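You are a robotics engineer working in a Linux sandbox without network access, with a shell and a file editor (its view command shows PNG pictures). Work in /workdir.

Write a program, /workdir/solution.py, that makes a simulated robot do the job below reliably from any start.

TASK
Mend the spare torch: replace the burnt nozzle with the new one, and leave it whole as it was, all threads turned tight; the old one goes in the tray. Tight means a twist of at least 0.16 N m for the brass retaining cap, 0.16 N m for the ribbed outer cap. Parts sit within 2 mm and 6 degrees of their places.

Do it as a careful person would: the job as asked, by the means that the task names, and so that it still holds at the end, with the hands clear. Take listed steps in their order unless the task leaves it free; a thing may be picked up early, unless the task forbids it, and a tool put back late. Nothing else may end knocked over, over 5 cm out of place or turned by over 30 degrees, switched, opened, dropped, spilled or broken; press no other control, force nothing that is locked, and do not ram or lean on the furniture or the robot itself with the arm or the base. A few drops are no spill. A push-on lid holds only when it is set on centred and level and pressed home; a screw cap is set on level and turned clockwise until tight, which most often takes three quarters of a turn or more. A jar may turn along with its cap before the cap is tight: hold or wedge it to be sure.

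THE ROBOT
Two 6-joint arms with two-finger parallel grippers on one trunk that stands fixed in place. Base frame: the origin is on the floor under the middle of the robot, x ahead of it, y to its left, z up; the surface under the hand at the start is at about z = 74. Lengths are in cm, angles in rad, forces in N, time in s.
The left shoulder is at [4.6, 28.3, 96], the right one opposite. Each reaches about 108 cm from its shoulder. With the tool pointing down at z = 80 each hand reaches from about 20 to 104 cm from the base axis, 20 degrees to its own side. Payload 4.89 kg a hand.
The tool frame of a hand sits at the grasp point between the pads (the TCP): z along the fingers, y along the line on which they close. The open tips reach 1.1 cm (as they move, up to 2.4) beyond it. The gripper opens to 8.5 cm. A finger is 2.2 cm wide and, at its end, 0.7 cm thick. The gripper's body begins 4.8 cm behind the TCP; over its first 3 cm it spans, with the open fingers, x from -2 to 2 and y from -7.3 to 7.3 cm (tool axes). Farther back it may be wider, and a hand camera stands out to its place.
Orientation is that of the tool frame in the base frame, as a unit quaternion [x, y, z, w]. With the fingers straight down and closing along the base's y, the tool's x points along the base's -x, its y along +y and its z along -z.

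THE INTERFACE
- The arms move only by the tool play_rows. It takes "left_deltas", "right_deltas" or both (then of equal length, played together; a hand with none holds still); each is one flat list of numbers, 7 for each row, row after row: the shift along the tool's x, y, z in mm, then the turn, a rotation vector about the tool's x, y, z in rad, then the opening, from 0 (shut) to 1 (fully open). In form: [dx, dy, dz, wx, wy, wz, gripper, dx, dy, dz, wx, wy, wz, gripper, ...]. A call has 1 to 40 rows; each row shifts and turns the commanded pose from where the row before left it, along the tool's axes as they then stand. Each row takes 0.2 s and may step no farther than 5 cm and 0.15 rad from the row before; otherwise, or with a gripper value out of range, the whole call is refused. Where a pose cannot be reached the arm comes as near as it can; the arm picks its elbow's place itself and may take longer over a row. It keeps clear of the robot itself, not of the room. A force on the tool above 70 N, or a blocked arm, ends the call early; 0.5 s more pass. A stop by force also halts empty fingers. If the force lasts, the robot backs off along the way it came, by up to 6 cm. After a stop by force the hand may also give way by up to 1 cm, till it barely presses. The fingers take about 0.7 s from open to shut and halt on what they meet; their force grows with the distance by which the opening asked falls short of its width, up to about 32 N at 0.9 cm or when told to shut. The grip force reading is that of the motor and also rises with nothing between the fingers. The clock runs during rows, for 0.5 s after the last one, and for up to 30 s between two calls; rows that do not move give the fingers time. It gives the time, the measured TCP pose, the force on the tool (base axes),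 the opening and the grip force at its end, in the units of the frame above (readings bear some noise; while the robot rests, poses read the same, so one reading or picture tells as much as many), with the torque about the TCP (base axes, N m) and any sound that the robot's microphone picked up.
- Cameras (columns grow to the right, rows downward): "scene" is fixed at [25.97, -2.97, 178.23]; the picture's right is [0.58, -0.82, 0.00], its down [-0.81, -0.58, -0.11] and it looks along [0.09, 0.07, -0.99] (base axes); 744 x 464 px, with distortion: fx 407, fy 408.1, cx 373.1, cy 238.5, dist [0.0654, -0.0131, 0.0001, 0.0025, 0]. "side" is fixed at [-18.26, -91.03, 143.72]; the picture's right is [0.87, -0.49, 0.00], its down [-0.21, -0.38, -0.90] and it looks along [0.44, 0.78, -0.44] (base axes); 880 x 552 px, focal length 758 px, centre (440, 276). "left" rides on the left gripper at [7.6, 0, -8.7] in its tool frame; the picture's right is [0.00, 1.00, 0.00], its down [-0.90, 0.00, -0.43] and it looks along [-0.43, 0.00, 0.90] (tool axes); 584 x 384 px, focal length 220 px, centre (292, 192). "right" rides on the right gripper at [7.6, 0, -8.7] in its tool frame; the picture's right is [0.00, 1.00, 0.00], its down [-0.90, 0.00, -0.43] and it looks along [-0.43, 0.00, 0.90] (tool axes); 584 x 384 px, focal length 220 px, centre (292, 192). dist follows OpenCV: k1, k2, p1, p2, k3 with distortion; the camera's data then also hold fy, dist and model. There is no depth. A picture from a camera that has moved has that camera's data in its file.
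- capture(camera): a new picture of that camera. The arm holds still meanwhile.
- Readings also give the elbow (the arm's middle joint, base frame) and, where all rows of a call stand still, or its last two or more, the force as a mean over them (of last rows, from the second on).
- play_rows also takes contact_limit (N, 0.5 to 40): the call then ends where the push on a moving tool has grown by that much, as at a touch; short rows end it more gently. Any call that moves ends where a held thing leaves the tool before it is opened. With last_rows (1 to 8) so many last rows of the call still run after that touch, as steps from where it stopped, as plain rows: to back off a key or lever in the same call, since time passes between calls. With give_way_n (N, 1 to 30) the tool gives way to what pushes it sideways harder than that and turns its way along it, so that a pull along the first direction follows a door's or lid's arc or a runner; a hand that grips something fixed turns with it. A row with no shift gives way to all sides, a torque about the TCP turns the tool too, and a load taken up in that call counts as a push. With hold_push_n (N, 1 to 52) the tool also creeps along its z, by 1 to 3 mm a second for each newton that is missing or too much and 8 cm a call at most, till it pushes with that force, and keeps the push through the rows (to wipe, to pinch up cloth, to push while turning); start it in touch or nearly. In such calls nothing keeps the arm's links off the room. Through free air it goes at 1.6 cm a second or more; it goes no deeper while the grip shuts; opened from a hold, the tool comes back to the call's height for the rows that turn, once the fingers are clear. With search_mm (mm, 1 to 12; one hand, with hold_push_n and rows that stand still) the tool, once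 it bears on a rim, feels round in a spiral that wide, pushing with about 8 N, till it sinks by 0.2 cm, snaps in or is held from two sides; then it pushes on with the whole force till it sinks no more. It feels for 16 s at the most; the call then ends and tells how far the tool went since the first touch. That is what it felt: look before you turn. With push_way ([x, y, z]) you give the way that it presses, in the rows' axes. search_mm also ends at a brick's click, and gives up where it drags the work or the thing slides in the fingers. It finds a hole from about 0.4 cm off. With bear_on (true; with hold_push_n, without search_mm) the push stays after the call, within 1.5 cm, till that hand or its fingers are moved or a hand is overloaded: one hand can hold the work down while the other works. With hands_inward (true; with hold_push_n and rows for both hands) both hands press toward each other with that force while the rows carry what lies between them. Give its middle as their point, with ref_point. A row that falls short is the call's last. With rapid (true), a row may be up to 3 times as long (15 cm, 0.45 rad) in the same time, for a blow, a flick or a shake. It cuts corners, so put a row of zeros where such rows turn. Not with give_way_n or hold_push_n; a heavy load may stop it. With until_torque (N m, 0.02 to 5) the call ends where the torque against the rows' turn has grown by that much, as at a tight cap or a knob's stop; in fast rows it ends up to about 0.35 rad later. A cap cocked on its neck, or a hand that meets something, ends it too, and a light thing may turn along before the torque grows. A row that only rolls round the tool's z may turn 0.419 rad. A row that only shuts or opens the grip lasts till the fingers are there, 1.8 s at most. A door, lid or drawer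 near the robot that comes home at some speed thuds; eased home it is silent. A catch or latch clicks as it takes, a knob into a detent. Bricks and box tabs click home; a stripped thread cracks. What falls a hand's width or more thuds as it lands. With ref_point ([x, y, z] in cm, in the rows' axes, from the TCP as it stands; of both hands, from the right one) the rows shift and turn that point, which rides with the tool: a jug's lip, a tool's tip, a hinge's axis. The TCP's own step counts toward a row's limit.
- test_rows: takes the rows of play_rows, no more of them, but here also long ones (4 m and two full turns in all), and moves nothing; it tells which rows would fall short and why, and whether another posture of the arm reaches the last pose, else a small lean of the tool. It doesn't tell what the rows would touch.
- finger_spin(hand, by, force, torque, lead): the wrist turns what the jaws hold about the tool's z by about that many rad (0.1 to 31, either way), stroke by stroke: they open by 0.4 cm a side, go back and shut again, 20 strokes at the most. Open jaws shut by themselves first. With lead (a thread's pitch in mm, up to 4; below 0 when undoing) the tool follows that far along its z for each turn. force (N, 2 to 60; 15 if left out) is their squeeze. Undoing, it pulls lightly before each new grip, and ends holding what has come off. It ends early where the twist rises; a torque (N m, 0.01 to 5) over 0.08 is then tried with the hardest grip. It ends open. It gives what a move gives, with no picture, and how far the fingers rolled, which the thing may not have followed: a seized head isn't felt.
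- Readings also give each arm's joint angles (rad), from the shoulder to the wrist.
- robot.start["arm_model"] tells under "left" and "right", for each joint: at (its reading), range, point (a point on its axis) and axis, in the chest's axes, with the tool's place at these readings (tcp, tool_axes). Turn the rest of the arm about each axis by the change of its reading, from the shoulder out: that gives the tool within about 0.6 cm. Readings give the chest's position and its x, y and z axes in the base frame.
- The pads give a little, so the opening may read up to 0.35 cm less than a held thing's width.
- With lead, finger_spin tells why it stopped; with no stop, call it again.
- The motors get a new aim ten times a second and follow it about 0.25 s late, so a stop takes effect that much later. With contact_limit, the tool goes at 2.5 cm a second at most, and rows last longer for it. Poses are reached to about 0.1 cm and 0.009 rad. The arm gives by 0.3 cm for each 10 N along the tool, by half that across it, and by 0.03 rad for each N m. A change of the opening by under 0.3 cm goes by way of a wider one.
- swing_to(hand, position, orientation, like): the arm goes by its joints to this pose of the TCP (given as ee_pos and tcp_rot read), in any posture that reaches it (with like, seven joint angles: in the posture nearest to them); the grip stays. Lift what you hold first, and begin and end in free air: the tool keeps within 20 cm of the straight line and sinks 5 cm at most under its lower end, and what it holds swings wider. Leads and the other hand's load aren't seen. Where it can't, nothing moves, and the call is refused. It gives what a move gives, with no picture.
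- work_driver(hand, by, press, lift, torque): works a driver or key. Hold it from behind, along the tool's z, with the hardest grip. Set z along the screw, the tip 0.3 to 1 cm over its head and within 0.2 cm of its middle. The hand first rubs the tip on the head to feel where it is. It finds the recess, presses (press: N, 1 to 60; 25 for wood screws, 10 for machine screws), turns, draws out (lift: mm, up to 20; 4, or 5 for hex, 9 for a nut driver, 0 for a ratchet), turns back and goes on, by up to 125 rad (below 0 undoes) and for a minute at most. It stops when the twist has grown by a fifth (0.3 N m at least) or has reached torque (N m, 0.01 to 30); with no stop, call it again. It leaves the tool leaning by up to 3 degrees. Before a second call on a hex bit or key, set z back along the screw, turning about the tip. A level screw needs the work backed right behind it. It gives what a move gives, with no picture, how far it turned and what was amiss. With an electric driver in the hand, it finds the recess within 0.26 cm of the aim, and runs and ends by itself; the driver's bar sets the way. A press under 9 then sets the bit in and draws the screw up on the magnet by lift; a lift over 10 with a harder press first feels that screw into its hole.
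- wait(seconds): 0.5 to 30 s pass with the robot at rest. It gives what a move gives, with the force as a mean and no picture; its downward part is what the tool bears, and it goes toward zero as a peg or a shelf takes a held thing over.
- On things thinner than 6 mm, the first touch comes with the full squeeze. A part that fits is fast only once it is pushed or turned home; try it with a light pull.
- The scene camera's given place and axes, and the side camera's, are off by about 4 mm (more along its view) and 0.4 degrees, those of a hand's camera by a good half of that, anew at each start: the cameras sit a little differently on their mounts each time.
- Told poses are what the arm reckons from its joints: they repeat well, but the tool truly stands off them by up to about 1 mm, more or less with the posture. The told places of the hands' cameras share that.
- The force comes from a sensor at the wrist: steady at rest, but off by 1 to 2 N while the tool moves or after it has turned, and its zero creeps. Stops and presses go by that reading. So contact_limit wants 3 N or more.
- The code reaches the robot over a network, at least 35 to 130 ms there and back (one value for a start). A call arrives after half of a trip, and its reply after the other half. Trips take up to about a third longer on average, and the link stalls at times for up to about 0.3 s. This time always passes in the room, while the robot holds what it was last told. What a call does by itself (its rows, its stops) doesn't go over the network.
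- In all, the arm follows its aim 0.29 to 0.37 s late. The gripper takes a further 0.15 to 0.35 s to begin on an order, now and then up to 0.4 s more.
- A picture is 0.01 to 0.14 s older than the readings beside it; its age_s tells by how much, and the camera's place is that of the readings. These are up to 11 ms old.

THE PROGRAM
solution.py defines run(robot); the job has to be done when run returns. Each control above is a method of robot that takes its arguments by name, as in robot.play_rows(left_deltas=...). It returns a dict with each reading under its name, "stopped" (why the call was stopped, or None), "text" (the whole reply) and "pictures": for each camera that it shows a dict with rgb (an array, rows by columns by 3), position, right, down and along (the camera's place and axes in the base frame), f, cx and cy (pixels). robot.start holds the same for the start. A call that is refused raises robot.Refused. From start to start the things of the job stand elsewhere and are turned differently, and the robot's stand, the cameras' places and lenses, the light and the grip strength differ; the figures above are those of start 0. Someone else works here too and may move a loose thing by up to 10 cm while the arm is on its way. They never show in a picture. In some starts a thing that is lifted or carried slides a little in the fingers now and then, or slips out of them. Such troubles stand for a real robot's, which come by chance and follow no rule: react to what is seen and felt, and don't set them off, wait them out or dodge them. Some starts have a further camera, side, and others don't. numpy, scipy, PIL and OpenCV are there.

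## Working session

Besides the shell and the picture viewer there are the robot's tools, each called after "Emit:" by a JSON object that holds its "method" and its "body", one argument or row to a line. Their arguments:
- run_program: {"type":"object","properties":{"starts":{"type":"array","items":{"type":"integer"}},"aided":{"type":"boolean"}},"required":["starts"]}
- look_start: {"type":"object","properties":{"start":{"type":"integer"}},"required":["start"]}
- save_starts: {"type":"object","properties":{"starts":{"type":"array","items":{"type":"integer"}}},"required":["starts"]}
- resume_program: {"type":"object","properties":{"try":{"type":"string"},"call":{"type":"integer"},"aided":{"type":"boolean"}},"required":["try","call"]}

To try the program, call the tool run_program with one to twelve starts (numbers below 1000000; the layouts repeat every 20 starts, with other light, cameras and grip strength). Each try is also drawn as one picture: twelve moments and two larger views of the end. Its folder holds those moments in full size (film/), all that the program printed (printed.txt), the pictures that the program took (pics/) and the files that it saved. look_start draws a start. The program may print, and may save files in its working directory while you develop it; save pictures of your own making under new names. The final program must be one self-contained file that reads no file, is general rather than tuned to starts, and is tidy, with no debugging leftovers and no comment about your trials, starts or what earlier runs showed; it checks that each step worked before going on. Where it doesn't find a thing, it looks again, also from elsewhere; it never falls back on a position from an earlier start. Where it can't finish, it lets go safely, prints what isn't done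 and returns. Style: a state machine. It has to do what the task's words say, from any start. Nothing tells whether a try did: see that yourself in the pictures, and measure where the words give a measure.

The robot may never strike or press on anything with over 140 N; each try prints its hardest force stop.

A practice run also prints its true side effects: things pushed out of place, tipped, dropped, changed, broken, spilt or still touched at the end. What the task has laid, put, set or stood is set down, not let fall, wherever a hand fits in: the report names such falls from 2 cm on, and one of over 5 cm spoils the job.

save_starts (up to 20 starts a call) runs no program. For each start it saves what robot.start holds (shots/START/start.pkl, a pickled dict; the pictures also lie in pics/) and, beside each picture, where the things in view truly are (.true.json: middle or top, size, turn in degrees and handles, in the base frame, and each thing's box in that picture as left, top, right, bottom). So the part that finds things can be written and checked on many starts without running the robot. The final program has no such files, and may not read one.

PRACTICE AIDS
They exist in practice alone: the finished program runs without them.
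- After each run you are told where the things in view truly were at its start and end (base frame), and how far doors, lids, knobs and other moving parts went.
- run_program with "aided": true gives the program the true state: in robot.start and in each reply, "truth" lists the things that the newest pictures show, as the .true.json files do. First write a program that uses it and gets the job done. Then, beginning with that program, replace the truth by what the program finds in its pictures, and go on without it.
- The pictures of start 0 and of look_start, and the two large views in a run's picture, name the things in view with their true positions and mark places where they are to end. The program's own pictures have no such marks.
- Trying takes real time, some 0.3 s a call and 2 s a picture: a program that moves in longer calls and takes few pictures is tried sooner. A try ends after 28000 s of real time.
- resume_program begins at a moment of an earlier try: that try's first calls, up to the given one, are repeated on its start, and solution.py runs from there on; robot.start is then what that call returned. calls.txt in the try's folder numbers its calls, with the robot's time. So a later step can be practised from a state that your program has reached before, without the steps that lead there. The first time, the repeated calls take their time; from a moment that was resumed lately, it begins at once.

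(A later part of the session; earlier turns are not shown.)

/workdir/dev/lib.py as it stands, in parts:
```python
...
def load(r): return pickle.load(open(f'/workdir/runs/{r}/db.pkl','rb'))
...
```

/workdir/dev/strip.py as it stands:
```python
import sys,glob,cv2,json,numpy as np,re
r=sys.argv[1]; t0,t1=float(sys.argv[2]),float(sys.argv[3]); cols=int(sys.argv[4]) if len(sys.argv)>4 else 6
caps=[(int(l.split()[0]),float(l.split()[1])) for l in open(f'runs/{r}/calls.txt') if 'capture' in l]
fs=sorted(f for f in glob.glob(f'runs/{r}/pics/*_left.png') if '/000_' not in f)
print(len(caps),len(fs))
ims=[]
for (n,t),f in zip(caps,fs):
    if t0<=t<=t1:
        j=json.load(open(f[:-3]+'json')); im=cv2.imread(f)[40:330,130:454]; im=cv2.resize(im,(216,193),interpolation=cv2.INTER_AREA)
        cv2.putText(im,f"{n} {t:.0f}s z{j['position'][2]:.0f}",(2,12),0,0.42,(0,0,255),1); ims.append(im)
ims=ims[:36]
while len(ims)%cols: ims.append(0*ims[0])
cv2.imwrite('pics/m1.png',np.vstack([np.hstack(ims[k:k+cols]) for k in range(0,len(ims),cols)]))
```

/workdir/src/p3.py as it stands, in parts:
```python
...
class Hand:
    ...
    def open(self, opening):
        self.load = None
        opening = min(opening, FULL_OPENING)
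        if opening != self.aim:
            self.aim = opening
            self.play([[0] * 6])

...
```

```bash
cd /workdir && sed -n 521,985p solution.py
```

```text
        return np.array(blocks + [(*at(spot, self.table + 4), 0, 0, 0, 3) for spot in self.clutter])

    def room_beneath(self, balls):
        return ((balls[:, 2] - balls[:, 3] - self.table) * balls[:, 4]).min()

    def room(self, balls, without):
        """The least gap between the hand's balls and anything on the bench but one part."""
        centres, radii, weights = balls[:, :3], balls[:, 3], balls[:, 4]
        bottoms = centres[:, 2] - radii
        blocks = self.blocks(without)[:, None]
        beside = box_distance(centres, blocks[..., :4], blocks[..., 4:6]) - blocks[..., 6] - radii
        known = np.maximum(beside, (bottoms - blocks[..., 2]) * weights)
        # Strange things are taken to be like the leaflet: tall, with upright sides and a front that leans back.
        heights = centres[:, 2] - self.table
        before_front = look_up(self.open_air, centres - np.outer(heights, (0.62, 0, 0))) - 0.15 * heights
        strange = np.max([look_up(self.open_air, centres), before_front, heights - LEAFLET_HEIGHT], 0)
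        return min(known.min(), (strange - 1.25 * radii + 0.8).min(), self.room_beneath(balls))

    def spots(self, part, shoulder):
        """Free places to set a part down, best first: roomy, far from the edge and handy for the arm."""
        gap = np.min([box_distance(CELLS, block[:4], block[4:6]) - block[6] for block in self.blocks(part)], 0)
        gap = np.minimum(gap, box_distance(CELLS, self.slabs[TRAY], TRAY.size))
        merit = (2 * np.minimum(gap, 6.5) + 0.6 * np.minimum(self.inland, 16) + np.minimum(CELLS[..., 0] - 31, 0)
                 - 0.12 * apart(CELLS, self.axis) - 0.3 * np.maximum(np.abs(apart(CELLS, shoulder) - 54) - 16, 0))
        free = np.minimum(gap, self.inland - 2) > part.radius + 2
        return peaks(np.where(free, merit, -10), -10, 6)

    def is_bare(self, view, spot):
        wood = plan_view([view], "wood", self.table)[0][apart(CELLS, spot) < 3.5]
        return wood.count() > 0 and wood.mean() > 0.9

    def sightings(self, views, part, near):
        """Guesses of the part's middle from where its ink shows, the plainest and nearest first."""
        z = self.table + min(part.radius, part.height / 2)
        blur = 0.6 * part.radius / CELL
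        layers = [np.float32(plan_view(views, part.ink, z + lift).min(0).filled(0)) for lift in (0, 2)]
        score = np.max([cv2.GaussianBlur(ink, (0, 0), blur) - cv2.GaussianBlur(ink, (0, 0), 3 * blur)
                        for ink in layers], 0)
        for other, pose in self.parts.items():
            score[(apart(CELLS, pose.middle) < other.radius + 0.5) & (other is not part)] = 0
        if part is BRASS:  # it cannot be told from the yellow tray
            score[box_distance(CELLS, self.slabs[TRAY], TRAY.size) < 1] = 0
        score *= (score > 0.12) * (self.inland > 1.2) / (1 + apart(CELLS, near) / 25)
        return (at(cell, z) for cell in peaks(score, 0, part.width + 1))

    def in_tray(self, pose):
        inside = box_distance(pose.middle, self.slabs[TRAY], TRAY.size) < -1.0
        return inside and pose.middle[2] < self.table + TRAY.height


# ---------------------------------------------------------------- the hand

FULL_OPENING = 8.5
PLAY = 1.3  # by how much the open fingers are wider than a part
ROLL_LIMIT = 2.8
CAMERA_OFFSET = 7.6
ARM_LENGTH, WRIST_LENGTH, WRIST_OFFSET, WRIST_RADIUS = 81.0, 24.2, 10.0, 5.5


def finger_reach(opening):
    """How far the finger tips stand beyond the TCP."""
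    return np.sqrt(5.68 ** 2 - (opening / 2 - 0.55) ** 2) - 3.2


@dataclass
class Stance:
    """A pose of the tool."""
    position: np.ndarray
    axes: np.ndarray

    @property
    def back(self):
        """The direction from the fingers to the wrist."""
        return -self.axes[:, 2]

    def shifted(self, step):
        return Stance(self.position + step, self.axes)

    def backed(self, distance):
        return self.shifted(distance * self.back)

    def at_height(self, z):
        return Stance(at(self.position, z), self.axes)

    def turned(self, rotation, pivot):
        return Stance(pivot + rotation @ (self.position - pivot), rotation @ self.axes)

    def resembles(self, other, distance, angle):
        return (np.linalg.norm(self.position - other.position) < distance
                and np.abs(self.axes - other.axes).max() < angle)


class Hand:
    """The left hand. Every move is reckoned from the measured pose."""

    def __init__(self, robot):
        self.robot = robot
        model = robot.start["arm_model"]["left"]
        points = np.array(model["point"])
        self.pivot = robot.start["chest position"] + points[0] @ robot.start["chest axes"]
        self.sidestep = (points[0] - points[6]) @ model["axis"][1]
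        self.aim = FULL_OPENING
        self.load, self.span, self.offset = None, 0.0, np.zeros(3)
        self.note(robot.start)

    def note(self, reply):
        self.now = Stance(np.array(reply["left_ee_pos"]), Rotation.from_quat(reply["left_tcp_rot"]).as_matrix())
        self.roll = reply["left_joint angles"][6]
        self.opening = reply["left_opening"]
        self.twist = reply["left_moment"][2]
        self.stopped = reply["stopped"] or ""

    def wrist(self, position, back):
        """The places of the wrist's three joints, from the hand to the forearm."""
        centre = position + WRIST_LENGTH * back
        x, y, _ = centre - self.pivot
        elbow_axis = heading(np.arctan2(y, x) + np.arcsin(min(self.sidestep / np.hypot(x, y), 1)) + np.pi / 2)
        middle = centre - WRIST_OFFSET * unit(np.cross(elbow_axis, back))
        return centre, middle, middle + self.sidestep * elbow_axis

    def stance(self, position, roll=0.0, back=UP):
        """The tool's pose with the last joint at the angle roll."""
        centre, middle, _ = self.wrist(position, back)
        x = turn(roll * back) @ unit(middle - centre)
        return Stance(position, np.column_stack([x, np.cross(x, back), -back]))

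    def roll_of(self, stance):
        centre, middle, _ = self.wrist(stance.position, stance.back)
        x, y, _ = (middle - centre) @ stance.axes
        return np.arctan2(y, x)

    def gripping(self, part, middle, roll=0.0):
        """The pose in which an upright part is gripped from above."""
        return self.stance(middle + (part.grip + finger_reach(part.width) - part.height / 2) * UP, roll)

    def carrying(self, middle, roll=0.0):
        """The pose that brings the middle of the held, upright part to a place."""
        return self.stance(middle - self.stance(middle, roll).axes @ self.offset, roll)

    def balls(self, stance, openings):
        """Hand and wrist as balls, one a row: x, y, z, radius, and how much a cm of room beneath counts."""
        local = [(0, 0, -7.2, 2.6, 1), (0, 5.3, -6.5, 2.1, 1), (0, -5.3, -6.5, 2.1, 1),
                 (0, 0, -11, 4.2, 1), (0, 0, -17, 4.5, 1), (8.1, 0, -9.8, 3, 1)]
        finger = ((-0.75, 0.35, 0.35, 0.35), (0, 0.35, 0.35, 0.35), (0.75, 0.35, 0.35, 0.35),
                  (-0.5, 0.6, 1.9, 0.6), (0.5, 0.6, 1.9, 0.6), (0, 1.0, 3.8, 1.3), (0, 1.8, 5.8, 1.8))
        for opening, side, (x, out, up, radius) in product(openings, (-1, 1), finger):
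            local.append((x, side * (opening / 2 + out), finger_reach(opening) - up, radius, 10))
        balls = np.array(local, float)
        balls[:, :3] = stance.position + balls[:, :3] @ stance.axes.T
        return np.vstack([balls] + [(*joint, WRIST_RADIUS, 0.5) for joint in self.wrist(stance.position, stance.back)])

    def leeway(self, stance):
        """Roughly how far the pose is from the robot's own body, the end of its reach and the last joint's stops."""
        centre, _, forearm = self.wrist(stance.position, stance.back)
        return min(apart(centre, self.pivot) - 26, apart(centre, self.pivot * (1, -1, 1)) - 24, centre[0] - 22,
                   ARM_LENGTH - np.linalg.norm(forearm - self.pivot),
                   10 * (ROLL_LIMIT + 0.1 - abs(self.roll_of(stance))))

    def is_near(self, point):
        """Whether a point of the bench is about within reach."""
        return self.leeway(self.stance(point + 10 * UP)) > -3

    def way(self, start, goal, count):
        """The poses along a straight move of count steps, with the last joint turning evenly."""
        return list(map(self.stance, np.linspace(start.position, goal.position, count + 1),
                        np.linspace(self.roll_of(start), self.roll_of(goal), count + 1),
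                        unit(np.linspace(start.back, goal.back, count + 1))))

    def rows(self, start, goal, count):
        way = self.way(start, goal, count)
        return [[*10 * (b.position - a.position) @ a.axes, *Rotation.from_matrix(a.axes.T @ b.axes).as_rotvec()]
                for a, b in zip(way, way[1:])]

    def flatten(self, rows):
        return [float(value) for row in rows for value in (*row, self.aim / FULL_OPENING)]

    def can_reach(self, *stances):
        """Whether the arm can go through these poses, one after the other."""
        rows = [row for a, b in zip((self.now,) + stances, stances) for row in self.rows(a, b, 3)]
        try:
            return "fall short" not in self.robot.test_rows(left_deltas=self.flatten(rows))["text"]
        except self.robot.Refused:
            return False

    def play(self, rows, **options):
        """Play rows; tell whether they were stopped early."""
        for first in range(0, len(rows), 40):
            self.note(self.robot.play_rows(left_deltas=self.flatten(rows[first:first + 40]), **options))
            if self.load and (self.opening < self.span - 0.6 or "left the tool" in self.stopped):
                raise Dropped
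            if self.stopped:
                return True
        return False

    def glide(self, goal, step, rest=0, **options):
        """Go straight to a pose in rows of at most step; tell whether that was stopped early."""
        count = int(np.linalg.norm(goal.position - self.now.position) / step) + 1
        rows = self.rows(self.now, goal, count)
        while np.linalg.norm(np.array(rows)[:, 3:], axis=1).max() > 0.145:
            count += 1 + count // 4
            rows = self.rows(self.now, goal, count)
        return self.play(rows + [[0] * 6] * rest, **options)

    def move(self, goal, step=4.0):
        """Go to a pose through free air."""
        for _ in range(3):
            if self.glide(goal, step, rest=1):
                raise Blocked(self.stopped)
            if self.now.resembles(goal, 0.5, 0.04):
                return
        raise Blocked("the arm falls short")

    def rise(self, z):
        if self.now.position[2] < z - 0.5:
            self.move(self.now.at_height(z), 2.5)

    def feel(self, goal, step=0.2, force=4.0):
        """Creep to a pose, correcting the course on the way; tell whether something was touched first."""
        way = self.now.position - goal.position
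        if apart(self.now.position, goal.position) < 0.6:
            way *= UP
        legs = int(np.linalg.norm(way) / (7 * step)) + 1
        return any(self.glide(goal.shifted(way * left / legs), step, contact_limit=force)
                   for left in reversed(range(legs)))

    def spin(self, roll, pitch=0.0, **options):
        """Turn the last joint to an angle, following a right-hand thread; tell by how much it turned."""
        before = self.roll
        count = int(abs(roll - before) / 0.41) + 1
        angle = (roll - before) / count
        if abs(angle) > 0.03:
            self.play([[0, 0, -10 * pitch * angle / (2 * np.pi), 0, 0, -angle]] * count, **options)
        return self.roll - before

    def open(self, opening):
        self.load = None
        opening = min(opening, FULL_OPENING)
        if opening != self.aim:
            self.aim = opening
            self.play([[0] * 6])

    def grasp(self, part, middle, span=None):
        """Shut the fingers on a part and check that it is between them; span is its breadth in an odd grip."""
        least = 0.7 * min(part.width, part.height) if span else part.width - 0.5
        most = (span or part.width) + 0.5
        self.open(0)
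        if self.opening > most:
            self.play([[0] * 6] * 3)
        if not least < self.opening < most:
            self.open(max(most, self.opening) + PLAY)
            raise Dropped
        self.load, self.span = part, self.opening
        self.offset = (middle - self.now.position) @ self.now.axes * (1, 0, 1)

    def release(self):
        self.open(max(self.span, self.load.width) + PLAY)

    def still_holds(self):
        """Let the fingers finish closing, and tell whether the part is still between them."""
        part, self.load = self.load, None
        self.play([[0] * 6] * 4)
        if self.opening > 0.5:
            self.load, self.span = part, self.opening
        return self.load is not None


# ---------------------------------------------------------------- the job

PITCH = 0.15
THREAD_ANGLE = 6 * np.pi
THREAD_DEPTH = PITCH * THREAD_ANGLE / (2 * np.pi)
OVERRUN = 1.2  # how far at least a cap is turned on past the end of its thread
TWIST_AIM, TWIST_ENOUGH = 0.26, 0.23  # N m, well over the 0.16 asked for
TWIST_JAM = 0.7  # N m, short of what would turn the whole torch
TRAVEL, OVERVIEW = 20.0, 32.0  # heights of the TCP over the table
HOVER = 5.5  # how far short of a grip the last look is taken
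RIGHTING = 0.52  # the tilt from which a part that is let go settles upright
AMPLE = 1.5  # room around the hand beyond which more is of no use
FIRST_LOOK = (33.0, 8.0)
RIGHT_HAND_REST = np.array([50.0, -45.0, 135.0])


class State(Enum):
    SURVEY = auto()
    MEASURE_TORCH = auto()
    NEXT_STEP = auto()
    TAKE_OFF = auto()
    PUT_ASIDE = auto()
    PUT_IN_TRAY = auto()
    FIND = auto()
    STAND_UP = auto()
    PICK_UP = auto()
    PUT_ON = auto()
    SETTLE = auto()
    TIGHTEN = auto()
    RECOVER = auto()
    PROBE_TORCH = auto()
    DONE = auto()


class Goal(Enum):
    BENCH = "stand the {} on the bench"
    TRAY = "leave the {} in the tray"
    TORCH = "fit the {} to the torch"


# The part, where it is to go, and the state that begins the step. The last one only checks, if all is well.
STEPS = (
    (NOZZLE, Goal.BENCH, State.FIND),
    (OUTER, Goal.BENCH, State.TAKE_OFF),
    (SHIELD, Goal.BENCH, State.TAKE_OFF),
    (BRASS, Goal.BENCH, State.TAKE_OFF),
    (BURNT, Goal.TRAY, State.TAKE_OFF),
    (NOZZLE, Goal.TORCH, State.FIND),
    (BRASS, Goal.TORCH, State.FIND),
    (SHIELD, Goal.TORCH, State.FIND),
    (OUTER, Goal.TORCH, State.FIND),
    (BURNT, Goal.TRAY, State.FIND),
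)
LOOK_ALIKE = {NOZZLE: SHIELD, SHIELD: NOZZLE, BURNT: NOZZLE}


@dataclass
class Turnover:
    """A way to take a part up and tip it."""
    merit: float
    span: float
    opening: float
    grip: Stance
    tipped: Stance  # the tool with the part tipped and resting on the bench, both fingers at one height
    end: Pose


class Job:
    """The state machine: each state is the method of that name, and returns the next state."""

    def __init__(self, robot):
        self.robot, self.hand, self.bench = robot, Hand(robot), Bench()
        self.mount, self.wood = np.zeros(6), None
        self.step, self.part, self.goal = -1, None, None
        self.visits = Counter()  # of each state, in this step
        self.wound = 0.0  # how far the cap of this step is screwed on
        self.lost_at, self.misses, self.maybe_on_torch = None, 0, False
        self.tried = []  # poses of the tool that are not to be used again

    def run(self):
        state = State.SURVEY
        while state is not State.DONE:
            self.visits[state] += 1
            if self.visits[state] > (16 if state is State.FIND else 8):
                raise GiveUp(f"no headway in {state.name}")
            try:
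                state = getattr(self, state.name.lower())()
            except Dropped:
                print(f"The {self.part.name} is not in the fingers as it should be.")
                state = State.RECOVER
            except Blocked as reason:
                print(f"A move failed: {reason}")
                if self.part is None:
                    raise GiveUp("the arm cannot get to the torch") from None
                state = State.RECOVER
        self.stand_clear()

    # ---- looking

    @property
    def travel(self):
        return self.bench.table + TRAVEL

    def room(self, stance, *openings):
        gap = self.bench.room(self.hand.balls(stance, openings), self.part) if self.bench.slabs else AMPLE
        return min(gap, self.hand.leeway(stance), AMPLE)

    def fly(self, goal):
        """Go to a pose high over the bench: straight if there is room, else upright along the bench's near side."""
        hand = self.hand
        hand.rise(self.travel - 2)
        routes = [[hand.now, goal]]
        for lane in (np.inf, 44.0, 34.0):
            bounds = (lane, np.inf, np.inf)
            turnings = [hand.stance(np.minimum(end.position, bounds), hand.roll_of(end)) for end in routes[0]]
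            routes.append([hand.now, *turnings, goal])

        def room(route):
            stances = [stance for a, b in zip(route, route[1:]) for stance in hand.way(a, b, 12)]
            return min(1.0, *(self.room(stance, hand.opening) for stance in stances))

        for stance in max(routes, key=room)[1:]:
            hand.move(stance)

    def see(self, past_torch=True):
        picture = self.robot.capture(camera="left")["pictures"]["left"]
        view = View(picture, self.hand.opening, self.mount, self.wood)
        if past_torch:
            view.hide(self.bench.column())
        if self.hand.load:
            now = self.hand.now
            view.hide(np.vstack(surface(self.hand.load, Pose(now.position + now.axes @ self.hand.offset, now.back))))
        return view

    def look_from(self, place, height, past_torch=True):
        """A picture with the camera over a place, or as near to that as there is room."""
        hand, z = self.hand, self.bench.table + height
        wanted = at(place, z)
        for _ in range(3):
            wanted = at(place, z) - CAMERA_OFFSET * hand.stance(wanted).axes[:, 0]
        for shift in sorted(product(range(-24, 25, 2), range(-24, 25, 2), [0]), key=np.linalg.norm):
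            stance = hand.stance(wanted + shift)
            if self.room(stance, hand.opening) > 1.2 and (hand.leeway(stance) > 10 or hand.can_reach(stance)):
                break
        else:
            raise Blocked("there is no room to look")
        self.fly(stance)
        return self.see(past_torch)

    def overview(self, spread):
        """Pictures from high up, all round the torch."""
        corners = ((-13, -spread), (2, -spread), (2, spread), (-13, spread))
        views = [self.look_from(self.bench.axis + corner, OVERVIEW) for corner in corners]
        for slab in (BASE, TRAY, BOARD):
            self.bench.locate(views, slab)
        return views

    def sight(self, slab):
        """Measure a slab's place from straight above, following it if it has been moved."""
        for attempt in range(5):
            before = self.bench.slabs[slab]
            view = self.look_from(before, TRAVEL + (3 if attempt > 2 else 0), past_torch=slab is not BASE)
            if not self.bench.locate([view], slab):
                self.overview(16 + 4 * attempt)
            elif apart(before, self.bench.slabs[slab]) < 1.0:
                return
        raise GiveUp(f"the {slab.name} is not to be seen")

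    def inspect(self, guess):
        """The pose of the part if three close pictures show it near a guess, else None."""
        bench, part = self.bench, self.part
        outward = -self.hand.stance(guess).axes[:, 0]
        aside = np.cross(UP, outward)
        views = [self.look_from(guess - back * outward + side * aside, TRAVEL - 2)
                 for back, side in ((10, 0), (1, 9), (1, -9))]
        for slab in (TRAY, BOARD):
            bench.locate(views, slab)
        for middle in islice(bench.sightings(views, part, guess), 3):
            if apart(middle, guess) < 5:
                pose = fit_part(views, part, middle, bench.levels)
                rival = fit_part(views, LOOK_ALIKE[part], middle, bench.levels).match if part in LOOK_ALIKE else 0
                if pose.match > max(0.55, rival):
                    return pose
        return None

    def look_again(self, pose, past_torch=True):
        """The part's pose from a look between the open fingers, or None if it is seen not to be as expected."""
        view = self.see(past_torch)
        for other, place in self.bench.parts.items():
            if other is not self.part and view.scale(place.middle) > view.scale(pose.middle):
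                view.hide(np.vstack(surface(other, place)))
        if not view.shows(view.project(pose.middle)):
            return pose
        seen = refine([view], self.part, pose, 2, (0.35, 0.3, 0.25, 0.25))
        return seen if seen.match > 0.6 * pose.match and apart(seen.middle, pose.middle) < 0.45 else None

    # ---- touching

    def go_over(self, stance, opening=None):
```

```bash
cd /workdir && sed -n 986,1445p solution.py
```

```text
        self.hand.rise(self.travel - 2)
        if opening is not None:
            self.hand.open(opening)
        self.fly(stance.at_height(self.travel))

    def feel_tip(self, expected, margin):
        """The height of the torch's tip, felt with shut fingers."""
        hand = self.hand
        stance = hand.stance(at(self.bench.axis, expected + finger_reach(0)), hand.roll)
        hand.rise(stance.position[2] + margin + 1.5)
        hand.move(stance.shifted((margin + 1.5) * UP))
        hand.open(0)
        if not hand.feel(stance.shifted(margin * UP), 0.4):
            hand.feel(stance.shifted(-margin * UP), 0.1, 3.0)
        tip = hand.now.position[2] - finger_reach(0)
        hand.rise(self.travel - 2)
        return tip

    def hover(self, grip, opening):
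        """Stop short of a grip on the bench for a last look; tell the part's pose, or None if it is gone."""
        stance = grip.backed(HOVER)
        self.go_over(stance, opening)
        self.hand.move(stance, 3.0)
        pose = self.look_again(self.bench.parts[self.part])
        if pose is None:
            self.tried.append(grip)
        return pose

    def take(self, grip, pose, span=None):
        """Go on to the grip and lift the part; tell False if the fingers meet something first."""
        hand = self.hand
        before = hand.now
        if hand.feel(grip, 0.4, 5.0) and not hand.now.resembles(grip, 0.4, 0.1):
            self.tried.append(grip)
            hand.move(before)
            return False
        hand.grasp(self.part, pose.middle, span)
        del self.bench.parts[self.part]
        hand.rise(self.travel)
        return True

    def set_down(self, stance):
        """Lower the held part until it stands, let go and rise."""
        hand = self.hand
        hand.move(stance.shifted(3.5 * UP), 3.0)
        if not hand.feel(stance.shifted(0.7 * UP), 0.45):
            hand.feel(stance.shifted(-0.65 * UP))
        hand.release()
        hand.rise(stance.position[2] + HOVER)

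    def on_torch(self):
        """The middle of the part as it sits on the torch; a cap stands higher the less it is screwed on."""
        loose = np.clip(1 - self.wound / THREAD_ANGLE, 0, 1) * self.part.threaded
        return self.bench.seated(self.part, THREAD_DEPTH * loose)

    def straddle(self, roll, opening, lift=0.0):
        """Bring the open fingers down around the part on the torch; tell whether they got there."""
        hand, part = self.hand, self.part
        self.sight(BASE)
        stance = hand.gripping(part, self.on_torch() + lift * UP, roll)
        self.go_over(hand.stance(stance.position), opening)
        hand.spin(roll)
        hand.move(stance.shifted((part.height + 1) * UP))
        return not hand.feel(stance, 0.45, 6.0)

    def regrip(self, roll):
        """Take a new grip on the part on the torch, with the wrist turned to roll; tell the idle twist."""
        hand, part = self.hand, self.part
        hand.open(part.width + PLAY)
        hand.spin(roll)
        stance = hand.gripping(part, self.on_torch(), roll)
        if apart(stance.position, hand.now.position) > 0.08 or abs(stance.position[2] - hand.now.position[2]) > 0.15:
            hand.feel(stance, 0.4, 8.0)
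        idle = hand.twist
        hand.grasp(part, self.on_torch())
        return idle

    def let_go(self):
        """Lower the held part straight down until it rests on something."""
        self.hand.feel(self.hand.now.at_height(self.bench.table), 0.4)
        self.hand.release()

    def stand_clear(self):
        self.hand.rise(self.travel + 4)
        self.hand.open(FULL_OPENING)

    # ---- planning odd grips

    def turnovers(self, pose, ways, tilt, cost=0.0, banks=(0, 0.3, -0.3, 0.6, -0.6)):
        """Ways to tip the part to a tilt, with the fingers closing across one of the headings."""
        bench, part = self.bench, self.part
        pinch = min(part.collar - 0.15, part.height / 2) - part.height / 2
        waist = pose.middle + pinch * pose.axis
        for way, side, lean in product(ways, (1, -1), np.arange(-4, 8) * 0.15):
            level, back = heading(way + np.pi / 2), leaning(lean, way)
            end_lean = abs(pose.tilt - tilt - lean)
            deepest = min(1.3, *((rest_height(part, t) + pinch * np.cos(t) - 0.17 - 1.1 * np.sin(a)) / np.cos(a)
                                 for t, a in ((pose.tilt, abs(lean)), (tilt, end_lean))))
            breadth = (np.vstack(surface(part, pose)) - waist) @ level
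            span = np.ptp(breadth)
            if end_lean > 1.15 or deepest < 0.25 or span > FULL_OPENING - PLAY:
                continue
            axes = np.column_stack([np.cross(back, side * level), side * level, -back])
            tipping, options = turn((tilt - pose.tilt) * level), []
            lowering = (bench.table + rest_height(part, tilt) - pose.middle[2]) * UP
            for bank, depth, play in product(banks, (deepest, min(deepest, 0.35)), (PLAY, PLAY / 2)):
                even = Stance(waist + (breadth.max() - span / 2) * level + (finger_reach(span) - depth) * back, axes)
                tipped = even.turned(tipping, pose.middle).shifted(lowering)
                if bench.room_beneath(self.hand.balls(tipped, [span])) < 0.6:
                    continue
                grip = even.turned(turn(bank * pose.axis), waist)
                room = min(self.room(grip, span, span + play), self.room(grip.backed(HOVER), span + play))
                merit = (room + 4 * min(room, 0.3) + 2 * min(depth, 0.6) + 1.2 * play - abs(bank)
                         - 0.3 * (lean ** 2 + end_lean ** 2) - cost)
                if room > -0.4:
                    end = Pose(pose.middle + lowering, tipping @ pose.axis)
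                    options.append(Turnover(merit, span, span + play, grip, tipped, end))
                if room == AMPLE:
                    break
            yield from sorted(options, key=lambda option: -option.merit)[:2]

    def releases(self, turnover, spots):
        """Ways to leave the tipped part on one of the spots: (merit, the tool's pose, the part's pose)."""
        middle = turnover.end.middle
        for (rank, spot), angle in product(enumerate(spots), np.arange(12) * np.pi / 6):
            end = Pose(at(spot, middle[2]), turn(angle * UP) @ turnover.end.axis)
            release = turnover.tipped.turned(turn(angle * UP), middle).shifted(end.middle - middle)
            merit = min(self.room(stance, turnover.span, turnover.span + PLAY)
                        for stance in (release, release.at_height(self.travel)))
            if merit >= 0.6 and self.is_untried(release):
                if end.tilt > RIGHTING + 0.1:  # a second turnover will have to follow
                    sequels = self.turnovers(end, [end.heading], RIGHTING, banks=[0])
                    merit += max((sequel.merit for sequel in sequels), default=0)
                yield merit - 0.05 * rank - 0.02 * abs(self.hand.roll_of(release)), release, end

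    def plan_turnover(self, pose):
        """The best way within reach to stand the part up, else to lay it down handier, else just to move it."""
        hand, part = self.hand, self.part
        spots = list(islice(self.bench.spots(part, hand.pivot), 5))
        any_way = pose.heading + np.arange(12) * np.pi / 6
        ways = any_way if np.sin(pose.tilt) < UPRIGHT else [pose.heading]
        aims = ((ways, 0, 0), (ways, 0.35, 0.25), (ways, RIGHTING, 0.7),
                (ways, part.lies, 3), (any_way, pose.tilt, 3.7))
        turnovers = sorted((way for aim in aims for way in self.turnovers(pose, *aim)), key=lambda way: -way.merit)
        for turnover in islice((way for way in turnovers if self.is_untried(way.grip)), 60):
            over = turnover.grip.backed(HOVER).at_height(self.travel)
            if self.room(over, turnover.opening) < 0.5:
                continue
            if not hand.can_reach(over, turnover.grip):
                self.tried.append(turnover.grip)
                continue
            for _, release, end in sorted(self.releases(turnover, spots), key=lambda way: -way[0])[:9:3]:
                if hand.can_reach(over, release.at_height(self.travel), release):
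                    self.tried.append(release)
                    return turnover, release, end
        raise GiveUp(f"there is no way to grip the {part.name}")

    def is_untried(self, stance):
        return not any(stance.resembles(other, 0.7, 0.12) for other in self.tried)

    # ---- states

    def survey(self):
        """Get the right hand out of the way; find the torch, the tray and the free bench."""
        start = self.robot.start
        shift = Rotation.from_quat(start["right_tcp_rot"]).inv().apply(RIGHT_HAND_REST - start["right_ee_pos"])
        self.robot.play_rows(right_deltas=[*map(float, 10 * shift / 16), 0, 0, 0, 1] * 16)
        for shift in ((0, 0), (0, -18), (0, 18), (12, 0), (12, -25), (12, 25)):
            view = self.look_from(np.add(FIRST_LOOK, shift), OVERVIEW + 2, past_torch=False)
            if self.bench.locate([view], BASE):
                self.wood = view.wood
                break
        else:
            raise GiveUp("the torch is not to be seen")
        views = self.overview(16)
        if TRAY not in self.bench.slabs:
            views += self.overview(32)
        if TRAY not in self.bench.slabs:
            raise GiveUp("the tray is not to be seen")
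        self.bench.map_out(views)
        for middle in islice(self.bench.sightings(views, NOZZLE, self.bench.axis), 1):
            self.bench.parts[NOZZLE] = Pose(middle, UP)
        return State.MEASURE_TORCH

    def measure_torch(self):
        """Find the torch's axis and height, and with them how the camera sits on its mount."""
        hand, bench = self.hand, self.bench
        self.sight(BASE)
        before, sightings = bench.slabs[BASE], []
        tip = at(bench.axis, bench.table + TORCH_HEIGHT)

        def sight_bore(stances, slack):
            for stance in stances:
                if abs(hand.roll_of(stance) - hand.roll) > 0.5:
                    hand.spin(hand.roll_of(stance))
                hand.move(stance, 2.5)
                view = self.see(past_torch=False)
                pixel = find_bore(view, tip, 1.5)
                if pixel is not None:
                    sightings.append((view, pixel))
            return fit_mount(sightings, tip, slack)

        backs = [leaning(0.3, way) for way in (np.pi / 2, 0, -np.pi / 2)]
        tip, self.mount, _ = sight_bore([hand.stance(at(tip + 15 * back, tip[2] + 3.5), 0, back) for back in backs]
                                        + [hand.stance(tip + 10 * UP)], 0.7)
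        if len(sightings) < 3:
            return State.MEASURE_TORCH
        bench.eccentricity = tip[:2] - before[:2]
        tip[2] = self.feel_tip(tip[2], 1.0)
        bench.table = tip[2] - TORCH_HEIGHT
        hand.open(FULL_OPENING)
        tip, self.mount, _ = fit_mount(sightings, tip, 0.03)
        tip, self.mount, error = sight_bore([hand.stance(tip - UP, roll) for roll in (0, 1.4, -1.4, -ROLL_LIMIT)]
                                            + [hand.stance(tip + 9 * UP, -ROLL_LIMIT)], 0.03)
        hand.spin(0)
        self.sight(BASE)
        bench.eccentricity = tip[:2] - bench.slabs[BASE][:2]
        if len(sightings) < 7 or error > 0.6 or np.linalg.norm(bench.eccentricity) > 0.3:
            bench.eccentricity, self.mount = np.zeros(2), np.zeros(6)
            return State.MEASURE_TORCH
        return State.NEXT_STEP

    def next_step(self):
        self.step += 1
        if self.step == len(STEPS):
            return State.DONE
        self.part, self.goal, state = STEPS[self.step]
        self.wound = THREAD_ANGLE if state is State.TAKE_OFF else 0.0
        self.lost_at, self.misses, self.maybe_on_torch = self.bench.axis, 0, False
        self.visits.clear()
        return state

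    def take_off(self):
        """Unscrew the part if it is a cap, try with a light pull whether it is free, and lift it off the torch."""
        hand, part = self.hand, self.part
        screwed = part.threaded and self.wound > -OVERRUN
        side = (0, 1.6, 0.8, -0.8)[(self.visits[State.TAKE_OFF] - 1) % 4]  # each new attempt grips from another side
        if not self.straddle(-ROLL_LIMIT if screwed else side, part.width + PLAY):
            return State.PROBE_TORCH
        while screwed:  # strokes of nearly a full turn leave no side load, even if the grip is a little off centre
            self.regrip(-ROLL_LIMIT)
            self.wound -= hand.spin(ROLL_LIMIT, PITCH, until_torque=TWIST_JAM)
            screwed = self.wound > -OVERRUN and not hand.stopped
        if not hand.load:
            self.regrip(side)
        seat = hand.now
        if hand.feel(seat.shifted(UP), 0.15, 8.0):
            hand.move(seat)
            hand.release()
            self.wound = max(self.wound, 0)
            return State.TAKE_OFF
        clear = hand.carrying(self.bench.seated(part, part.under - part.seat + 0.3), hand.roll)
        hand.move(clear, 1.0)
        hand.rise(self.travel)
        hand.spin(0)
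        return State.PUT_IN_TRAY if self.goal is Goal.TRAY else State.PUT_ASIDE

    def put_aside(self):
        """Stand the held part on a free place of the bench."""
        hand, bench, part = self.hand, self.bench, self.part
        hand.rise(self.travel)
        for spot in islice(bench.spots(part, hand.pivot), 10):
            pose = Pose(at(spot, bench.table + part.height / 2), UP)
            stance = hand.carrying(pose.middle)
            if self.room(stance, part.width + PLAY) < 1 or not hand.can_reach(stance.at_height(self.travel), stance):
                continue
            self.go_over(stance)
            view = self.see()
            if not bench.is_bare(view, spot):
                bench.clutter.append(spot)
                for slab in (TRAY, BOARD):
                    bench.locate([view], slab)
                return State.PUT_ASIDE
            self.set_down(stance)
            bench.parts[part] = pose
            return State.NEXT_STEP if self.goal is Goal.BENCH and self.look_again(pose) else State.FIND
        raise GiveUp("there is no free place on the bench")

    def put_in_tray(self):
        """Set the held part down on the tray's floor."""
        hand, bench = self.hand, self.bench
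        self.sight(TRAY)
        floor = at(bench.slabs[TRAY], bench.table + TRAY.floor + self.part.height / 2)
        stances = [hand.carrying(floor + shift, roll) for shift in ((0, 0, 0), (2, 0, 0), (0, 2, 0), (0, -2, 0))
                   for roll in (0, -0.8, 0.8, -1.6, 1.6)]
        for stance in sorted(stances, key=lambda stance: -self.room(stance, self.part.width + PLAY)):
            if hand.can_reach(stance.at_height(self.travel), stance):
                self.go_over(stance)
                self.set_down(stance)
                bench.parts[self.part] = Pose(at(stance.position, floor[2]), UP)
                return State.FIND
        raise GiveUp("the tray is out of reach")

    def find(self):
        """Look for the part where it was last, then over ever more of the bench."""
        bench, part = self.bench, self.part
        self.hand.rise(self.travel - 2)
        self.hand.open(FULL_OPENING)
        last = bench.parts.pop(part, None)
        if last:
            self.lost_at, guesses = last.middle, [last.middle]
        else:
            views = self.overview(16 + 10 * self.misses)
            bench.map_out(views)
            sightings = bench.sightings(views, part, self.lost_at)
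            guesses = list(islice(filter(self.hand.is_near, sightings), 2 + self.misses))
        pose = next(filter(None, map(self.inspect, guesses)), None)
        if pose is None:
            if not last and self.maybe_on_torch:
                return State.PROBE_TORCH
            self.misses += not last
            if self.misses > 2:
                raise GiveUp(f"the {part.name} is not to be seen")
            return State.FIND
        bench.parts[part], self.misses, self.maybe_on_torch = pose, 0, False
        if self.goal is Goal.TRAY and bench.in_tray(pose):
            return State.NEXT_STEP
        if pose.tilt > UPRIGHT:
            return State.STAND_UP
        return State.NEXT_STEP if self.goal is Goal.BENCH else State.PICK_UP

    def stand_up(self):
        """Grip a part that lies, leans or stands awkwardly with a slanted hand, and stand it on a free place."""
        hand, pose = self.hand, self.bench.parts[self.part]
        turnover, release, end = self.plan_turnover(pose)
        if self.hover(turnover.grip, turnover.opening) is None or not self.take(turnover.grip, pose, turnover.span):
            return State.FIND
        self.go_over(release)
        self.set_down(release)
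        self.bench.parts[self.part] = end
        hand.rise(self.travel)
        hand.move(hand.stance(hand.now.position))
        return State.FIND

    def pick_up(self):
        """Grip the upright part from above."""
        hand, part = self.hand, self.part
        pose = self.bench.parts[part]
        rooms = {roll: self.room(hand.gripping(part, pose.middle, roll), part.width, part.width + PLAY)
                 for roll in np.arange(-13, 14) * 0.2}
        for roll in sorted(rooms, key=lambda roll: 0.05 * abs(roll) - rooms[roll]):
            grip = hand.gripping(part, pose.middle, roll)
            if rooms[roll] > -0.1 and self.is_untried(grip) and hand.can_reach(grip.at_height(self.travel), grip):
                break
        else:
            return State.STAND_UP
        pose = self.hover(grip, part.width + PLAY)
        if pose is None or not self.take(hand.gripping(part, pose.middle, roll), pose):
            return State.FIND
        return State.PUT_IN_TRAY if self.goal is Goal.TRAY else State.PUT_ON

    def put_on(self):
        """Lower the held part over the torch until it rests."""
        hand, part = self.hand, self.part
        self.wound = 0.0
        self.sight(BASE)
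        rest = hand.carrying(self.on_torch())
        entry = part.under - part.seat
        self.go_over(rest)
        hand.move(rest.shifted((entry + 1.5) * UP))
        if not hand.feel(rest.shifted(0.9 * UP), 0.3):
            hand.feel(rest.shifted(-0.45 * UP), 0.1, 3.5)
        short = hand.now.position[2] - rest.position[2]
        if short > min(0.6 * entry, 1.8):
            return State.PUT_ASIDE
        hand.release()
        return State.TIGHTEN if part.threaded else State.SETTLE

    def settle(self):
        """Check by eye and by the height of its tip that the part sits; if not, centre it from two sides."""
        hand, bench, part = self.hand, self.bench, self.part
        hand.rise(hand.gripping(part, bench.seated(part)).position[2] + HOVER)
        centred = self.look_again(Pose(bench.seated(part), UP), past_torch=False)
        expected = bench.seated(part)[2] + part.height / 2
        excess = self.feel_tip(expected, 0.5) - expected
        if centred and abs(excess) < 0.15:
            return State.NEXT_STEP
        if excess < -0.3:
            raise Dropped
        if self.visits[State.SETTLE] % 3 == 0:
            return State.TAKE_OFF
        self.straddle(np.pi / 2, part.width + 2 * PLAY, 0.1)
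        for _ in range(2):
            hand.grasp(part, bench.seated(part))
            hand.spin(hand.roll - 0.4)
            hand.release()
            hand.spin(hand.roll - 1.2)
        return State.SETTLE

    def tighten(self):
        """Screw the cap on in strokes, the last stretch in small steps that watch the twist."""
        hand, part = self.hand, self.part
        twist = 0.0
        while twist < TWIST_ENOUGH and self.wound < 1.5 * THREAD_ANGLE:
            loose = THREAD_ANGLE - 0.8 - self.wound
            quick = loose > 0.3 and twist < 0.1
            idle = self.regrip(ROLL_LIMIT if quick or hand.roll < 1.4 - ROLL_LIMIT else hand.roll)
            if quick:
                self.wound -= hand.spin(max(hand.roll - loose, -ROLL_LIMIT), PITCH, until_torque=0.2)
            else:
                for _ in range(10):
                    self.wound -= hand.spin(hand.roll - (0.13 if hand.twist - idle < 0.05 else 0.06), PITCH)
                    if hand.twist - idle > TWIST_AIM:
                        break
            loaded = hand.twist
            hand.release()
            twist = loaded - hand.twist
        print(f"The {part.name} took {self.wound / (2 * np.pi):.2f} turns and a twist of {twist:.2f} N m.")
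        if twist < TWIST_ENOUGH or self.wound < THREAD_ANGLE - np.pi:
            return State.TAKE_OFF
        hand.rise(self.travel)
        return State.NEXT_STEP

    def recover(self):
        """After a slip, a missed grip or a failed move: keep what is still held, else look for the part."""
        hand, bench = self.hand, self.bench
        position = hand.now.position
        over_torch = apart(position, bench.axis) < 1.5
        aloft = not over_torch or position[2] > bench.table + self.part.under + 3
        if hand.load and aloft and hand.still_holds():
            return State.PUT_ASIDE
        hand.open(self.part.width + PLAY)
        self.lost_at, self.maybe_on_torch = position, apart(position, bench.axis) < 20
        hand.rise(self.travel)
        return State.PROBE_TORCH if over_torch else State.FIND

    def probe_torch(self):
        """Feel with half-shut fingers whether the part is on the torch; that also centres it."""
        hand, part = self.hand, self.part
        self.maybe_on_torch = False
        self.straddle(np.pi / 2, FULL_OPENING, 0.1)
        for roll in (np.pi / 2, 0):
            hand.spin(roll)
            hand.open(part.width - 0.65)
            there = hand.opening > part.width - 0.38
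            hand.open(part.width + 2 * PLAY)
            if not there:
                return State.FIND
        return State.TAKE_OFF

    def give_up(self, reason):
        """Put down what is held, get clear and say what is left to do."""
        print(f"Stopped: {reason}.")
        for part, goal, _ in STEPS[max(self.step, 0):-1] or STEPS[self.step:]:
            print("Not done:", goal.value.format(part.name))
        for action in (self.put_aside, self.let_go, self.stand_clear):
            try:
                if self.hand.load or action == self.stand_clear:
                    action()
            except (GiveUp, Dropped, Blocked, self.robot.Refused) as trouble:
                print(f"Could not {action.__name__.replace('_', ' ')}: {trouble!r}")


def run(robot):
    job = Job(robot)
    try:
        job.run()
        print("The torch has its new nozzle and is closed tight; the burnt nozzle is in the tray.")
    except (GiveUp, Blocked, robot.Refused) as reason:
        job.give_up(reason)
```

```bash
cd /workdir && head -3 runs/024_start1013/calls.txt; awk '$2>205 && $2<275' runs/024_start1013/calls.txt | cut -c1-160; python dev/strip.py 024_start1013 200 330 5; cat > dev/ringdb.py <<'E'
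import glob,pickle,numpy as np
for f in sorted(glob.glob('runs/*/db.pkl')):
    try: db=pickle.load(open(f,'rb'))
    except Exception as e: print(f,'err'); continue
    if not db or not db[-1].get('truth'): continue
    seq=[]
    for d in db:
        tr=d['truth']
        t=tr.get('swirl ring') if isinstance(tr,dict) else next((x for x in tr if x['name']=='swirl ring'),None)
        if t:
            c=(tuple(t['centre']),t['tilt'])
            if not seq or np.linalg.norm(np.subtract(seq[-1][0],c[0]))>0.15: seq.append(c)
    print(f.split('/')[1],seq[:4])
E
python dev/ringdb.py | awk '{n=gsub(/\(\(/,"(("); if(n!=1) print; else c++} END{print c, "with ring unmoved"}'
```

```text
1 3.9 s play_rows
2 6.0 s play_rows
3 6.0 s capture
136 205.5 s play_rows
137 209.0 s play_rows
138 211.0 s play_rows
139 212.9 s play_rows
140 214.1 s play_rows
141 216.2 s play_rows
142 216.3 s test_rows
143 219.0 s play_rows
144 219.0 s capture
145 220.9 s play_rows
146 222.9 s play_rows
147 224.8 s play_rows
148 226.1 s play_rows
149 227.5 s play_rows
150 227.6 s capture
151 229.2 s play_rows
152 232.1 s play_rows
153 232.2 s capture
154 233.5 s play_rows
155 234.8 s play_rows
156 235.9 s play_rows
157 237.6 s play_rows
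158 239.2 s play_rows
159 240.5 s play_rows
160 242.6 s play_rows
161 243.8 s play_rows
162 245.1 s play_rows
163 247.4 s play_rows
164 247.4 s capture
165 247.6 s test_rows
166 248.9 s play_rows
167 250.7 s play_rows
168 252.8 s play_rows
169 254.7 s play_rows
170 256.0 s play_rows
171 257.4 s play_rows
172 259.1 s play_rows
173 260.8 s play_rows
174 261.9 s play_rows
175 262.0 s capture
176 263.7 s play_rows
177 263.8 s capture
178 263.8 s test_rows
179 265.8 s play_rows
180 265.8 s capture
181 267.1 s test_rows
182 270.8 s play_rows
183 270.9 s capture
184 271.0 s test_rows
185 272.7 s play_rows
186 272.7 s capture
187 272.8 s test_rows
188 274.9 s play_rows
58 58
011_start14 [((38.0, 0.0, 84.1), 0), ((39.4, 1.2, 84.1), 0), ((42.1, 7.1, 84.1), 0)]
011_start2 []
014_start1 []
014_start16 []
014_start3 []
014_start4 []
014_start6 []
017_start4 []
020_start100 []
020_start107 []
020_start118 []
021_start201 []
022_start212 []
51 with ring unmoved
```

View /workdir/pics/m1.png

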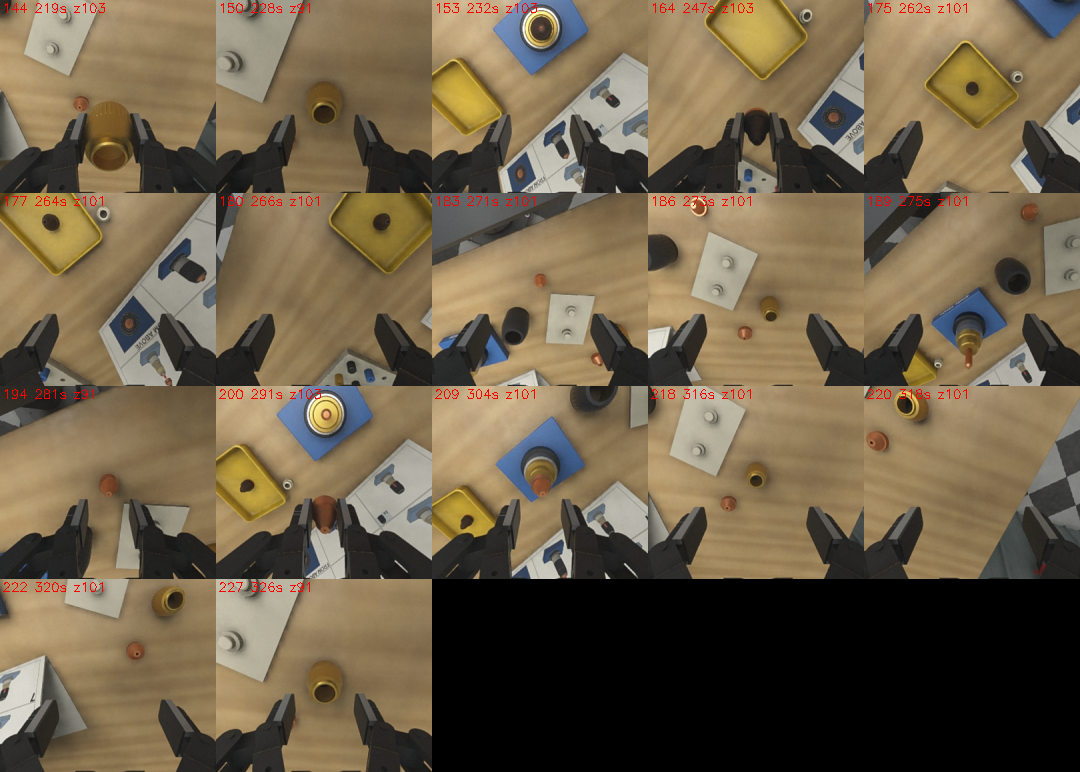

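```bash
cd /workdir && grep -H "moved swirl\|moved torch electrode" runs/*/printed.txt | cut -c1-170 | head -30; echo; ls runs | grep -E "start(11|13|15|111|113|115|211|213|215)$"; 
cat > dev/ringpics.py <<'E'
import sys,glob,cv2,json,numpy as np
rows=[]
for r in sys.argv[1:]:
    caps=[(int(l.split()[0]),float(l.split()[1])) for l in open(f'runs/{r}/calls.txt') if 'capture' in l]
    print(r,[f"{n}:{t:.0f}" for n,t in caps][22:45])
E
python dev/ringpics.py 024_start1011 024_start1015; python dev/strip.py 024_start1011 225 345 6; cp pics/m1.png pics/m2.png; python dev/strip.py 024_start1015 225 345 6; python - <<'E'
import cv2,numpy as np
a,b=cv2.imread('/workdir/pics/m2.png'),cv2.imread('/workdir/pics/m1.png')
cv2.imwrite('/workdir/pics/m1.png',np.vstack([a[:386],b[:386]]))
E
ls pics | head -60
```

```text
016_start11
017_start13
017_start15
020_start113
020_start115
021_start211
024_start1011 ['90:132', '102:148', '108:156', '111:161', '138:218', '145:227', '148:230', '160:246', '171:260', '174:262', '177:264', '179:270', '181:272', '183:274', '188:280', '194:290', '203:303', '211:313', '227:333', '235:345', '251:366', '260:379', '262:381']
024_start1015 ['91:136', '103:151', '109:160', '112:163', '139:218', '145:227', '148:232', '160:249', '171:264', '173:266', '176:268', '178:272', '180:274', '182:276', '187:283', '197:299', '199:301', '201:304', '203:306', '205:309', '207:310', '209:313', '214:319']
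62 62
68 68
m1.png
m2.png
noz.png
scenes0.png
scenes12.png
scenes16.png
scenes4.png
scenes8.png
```

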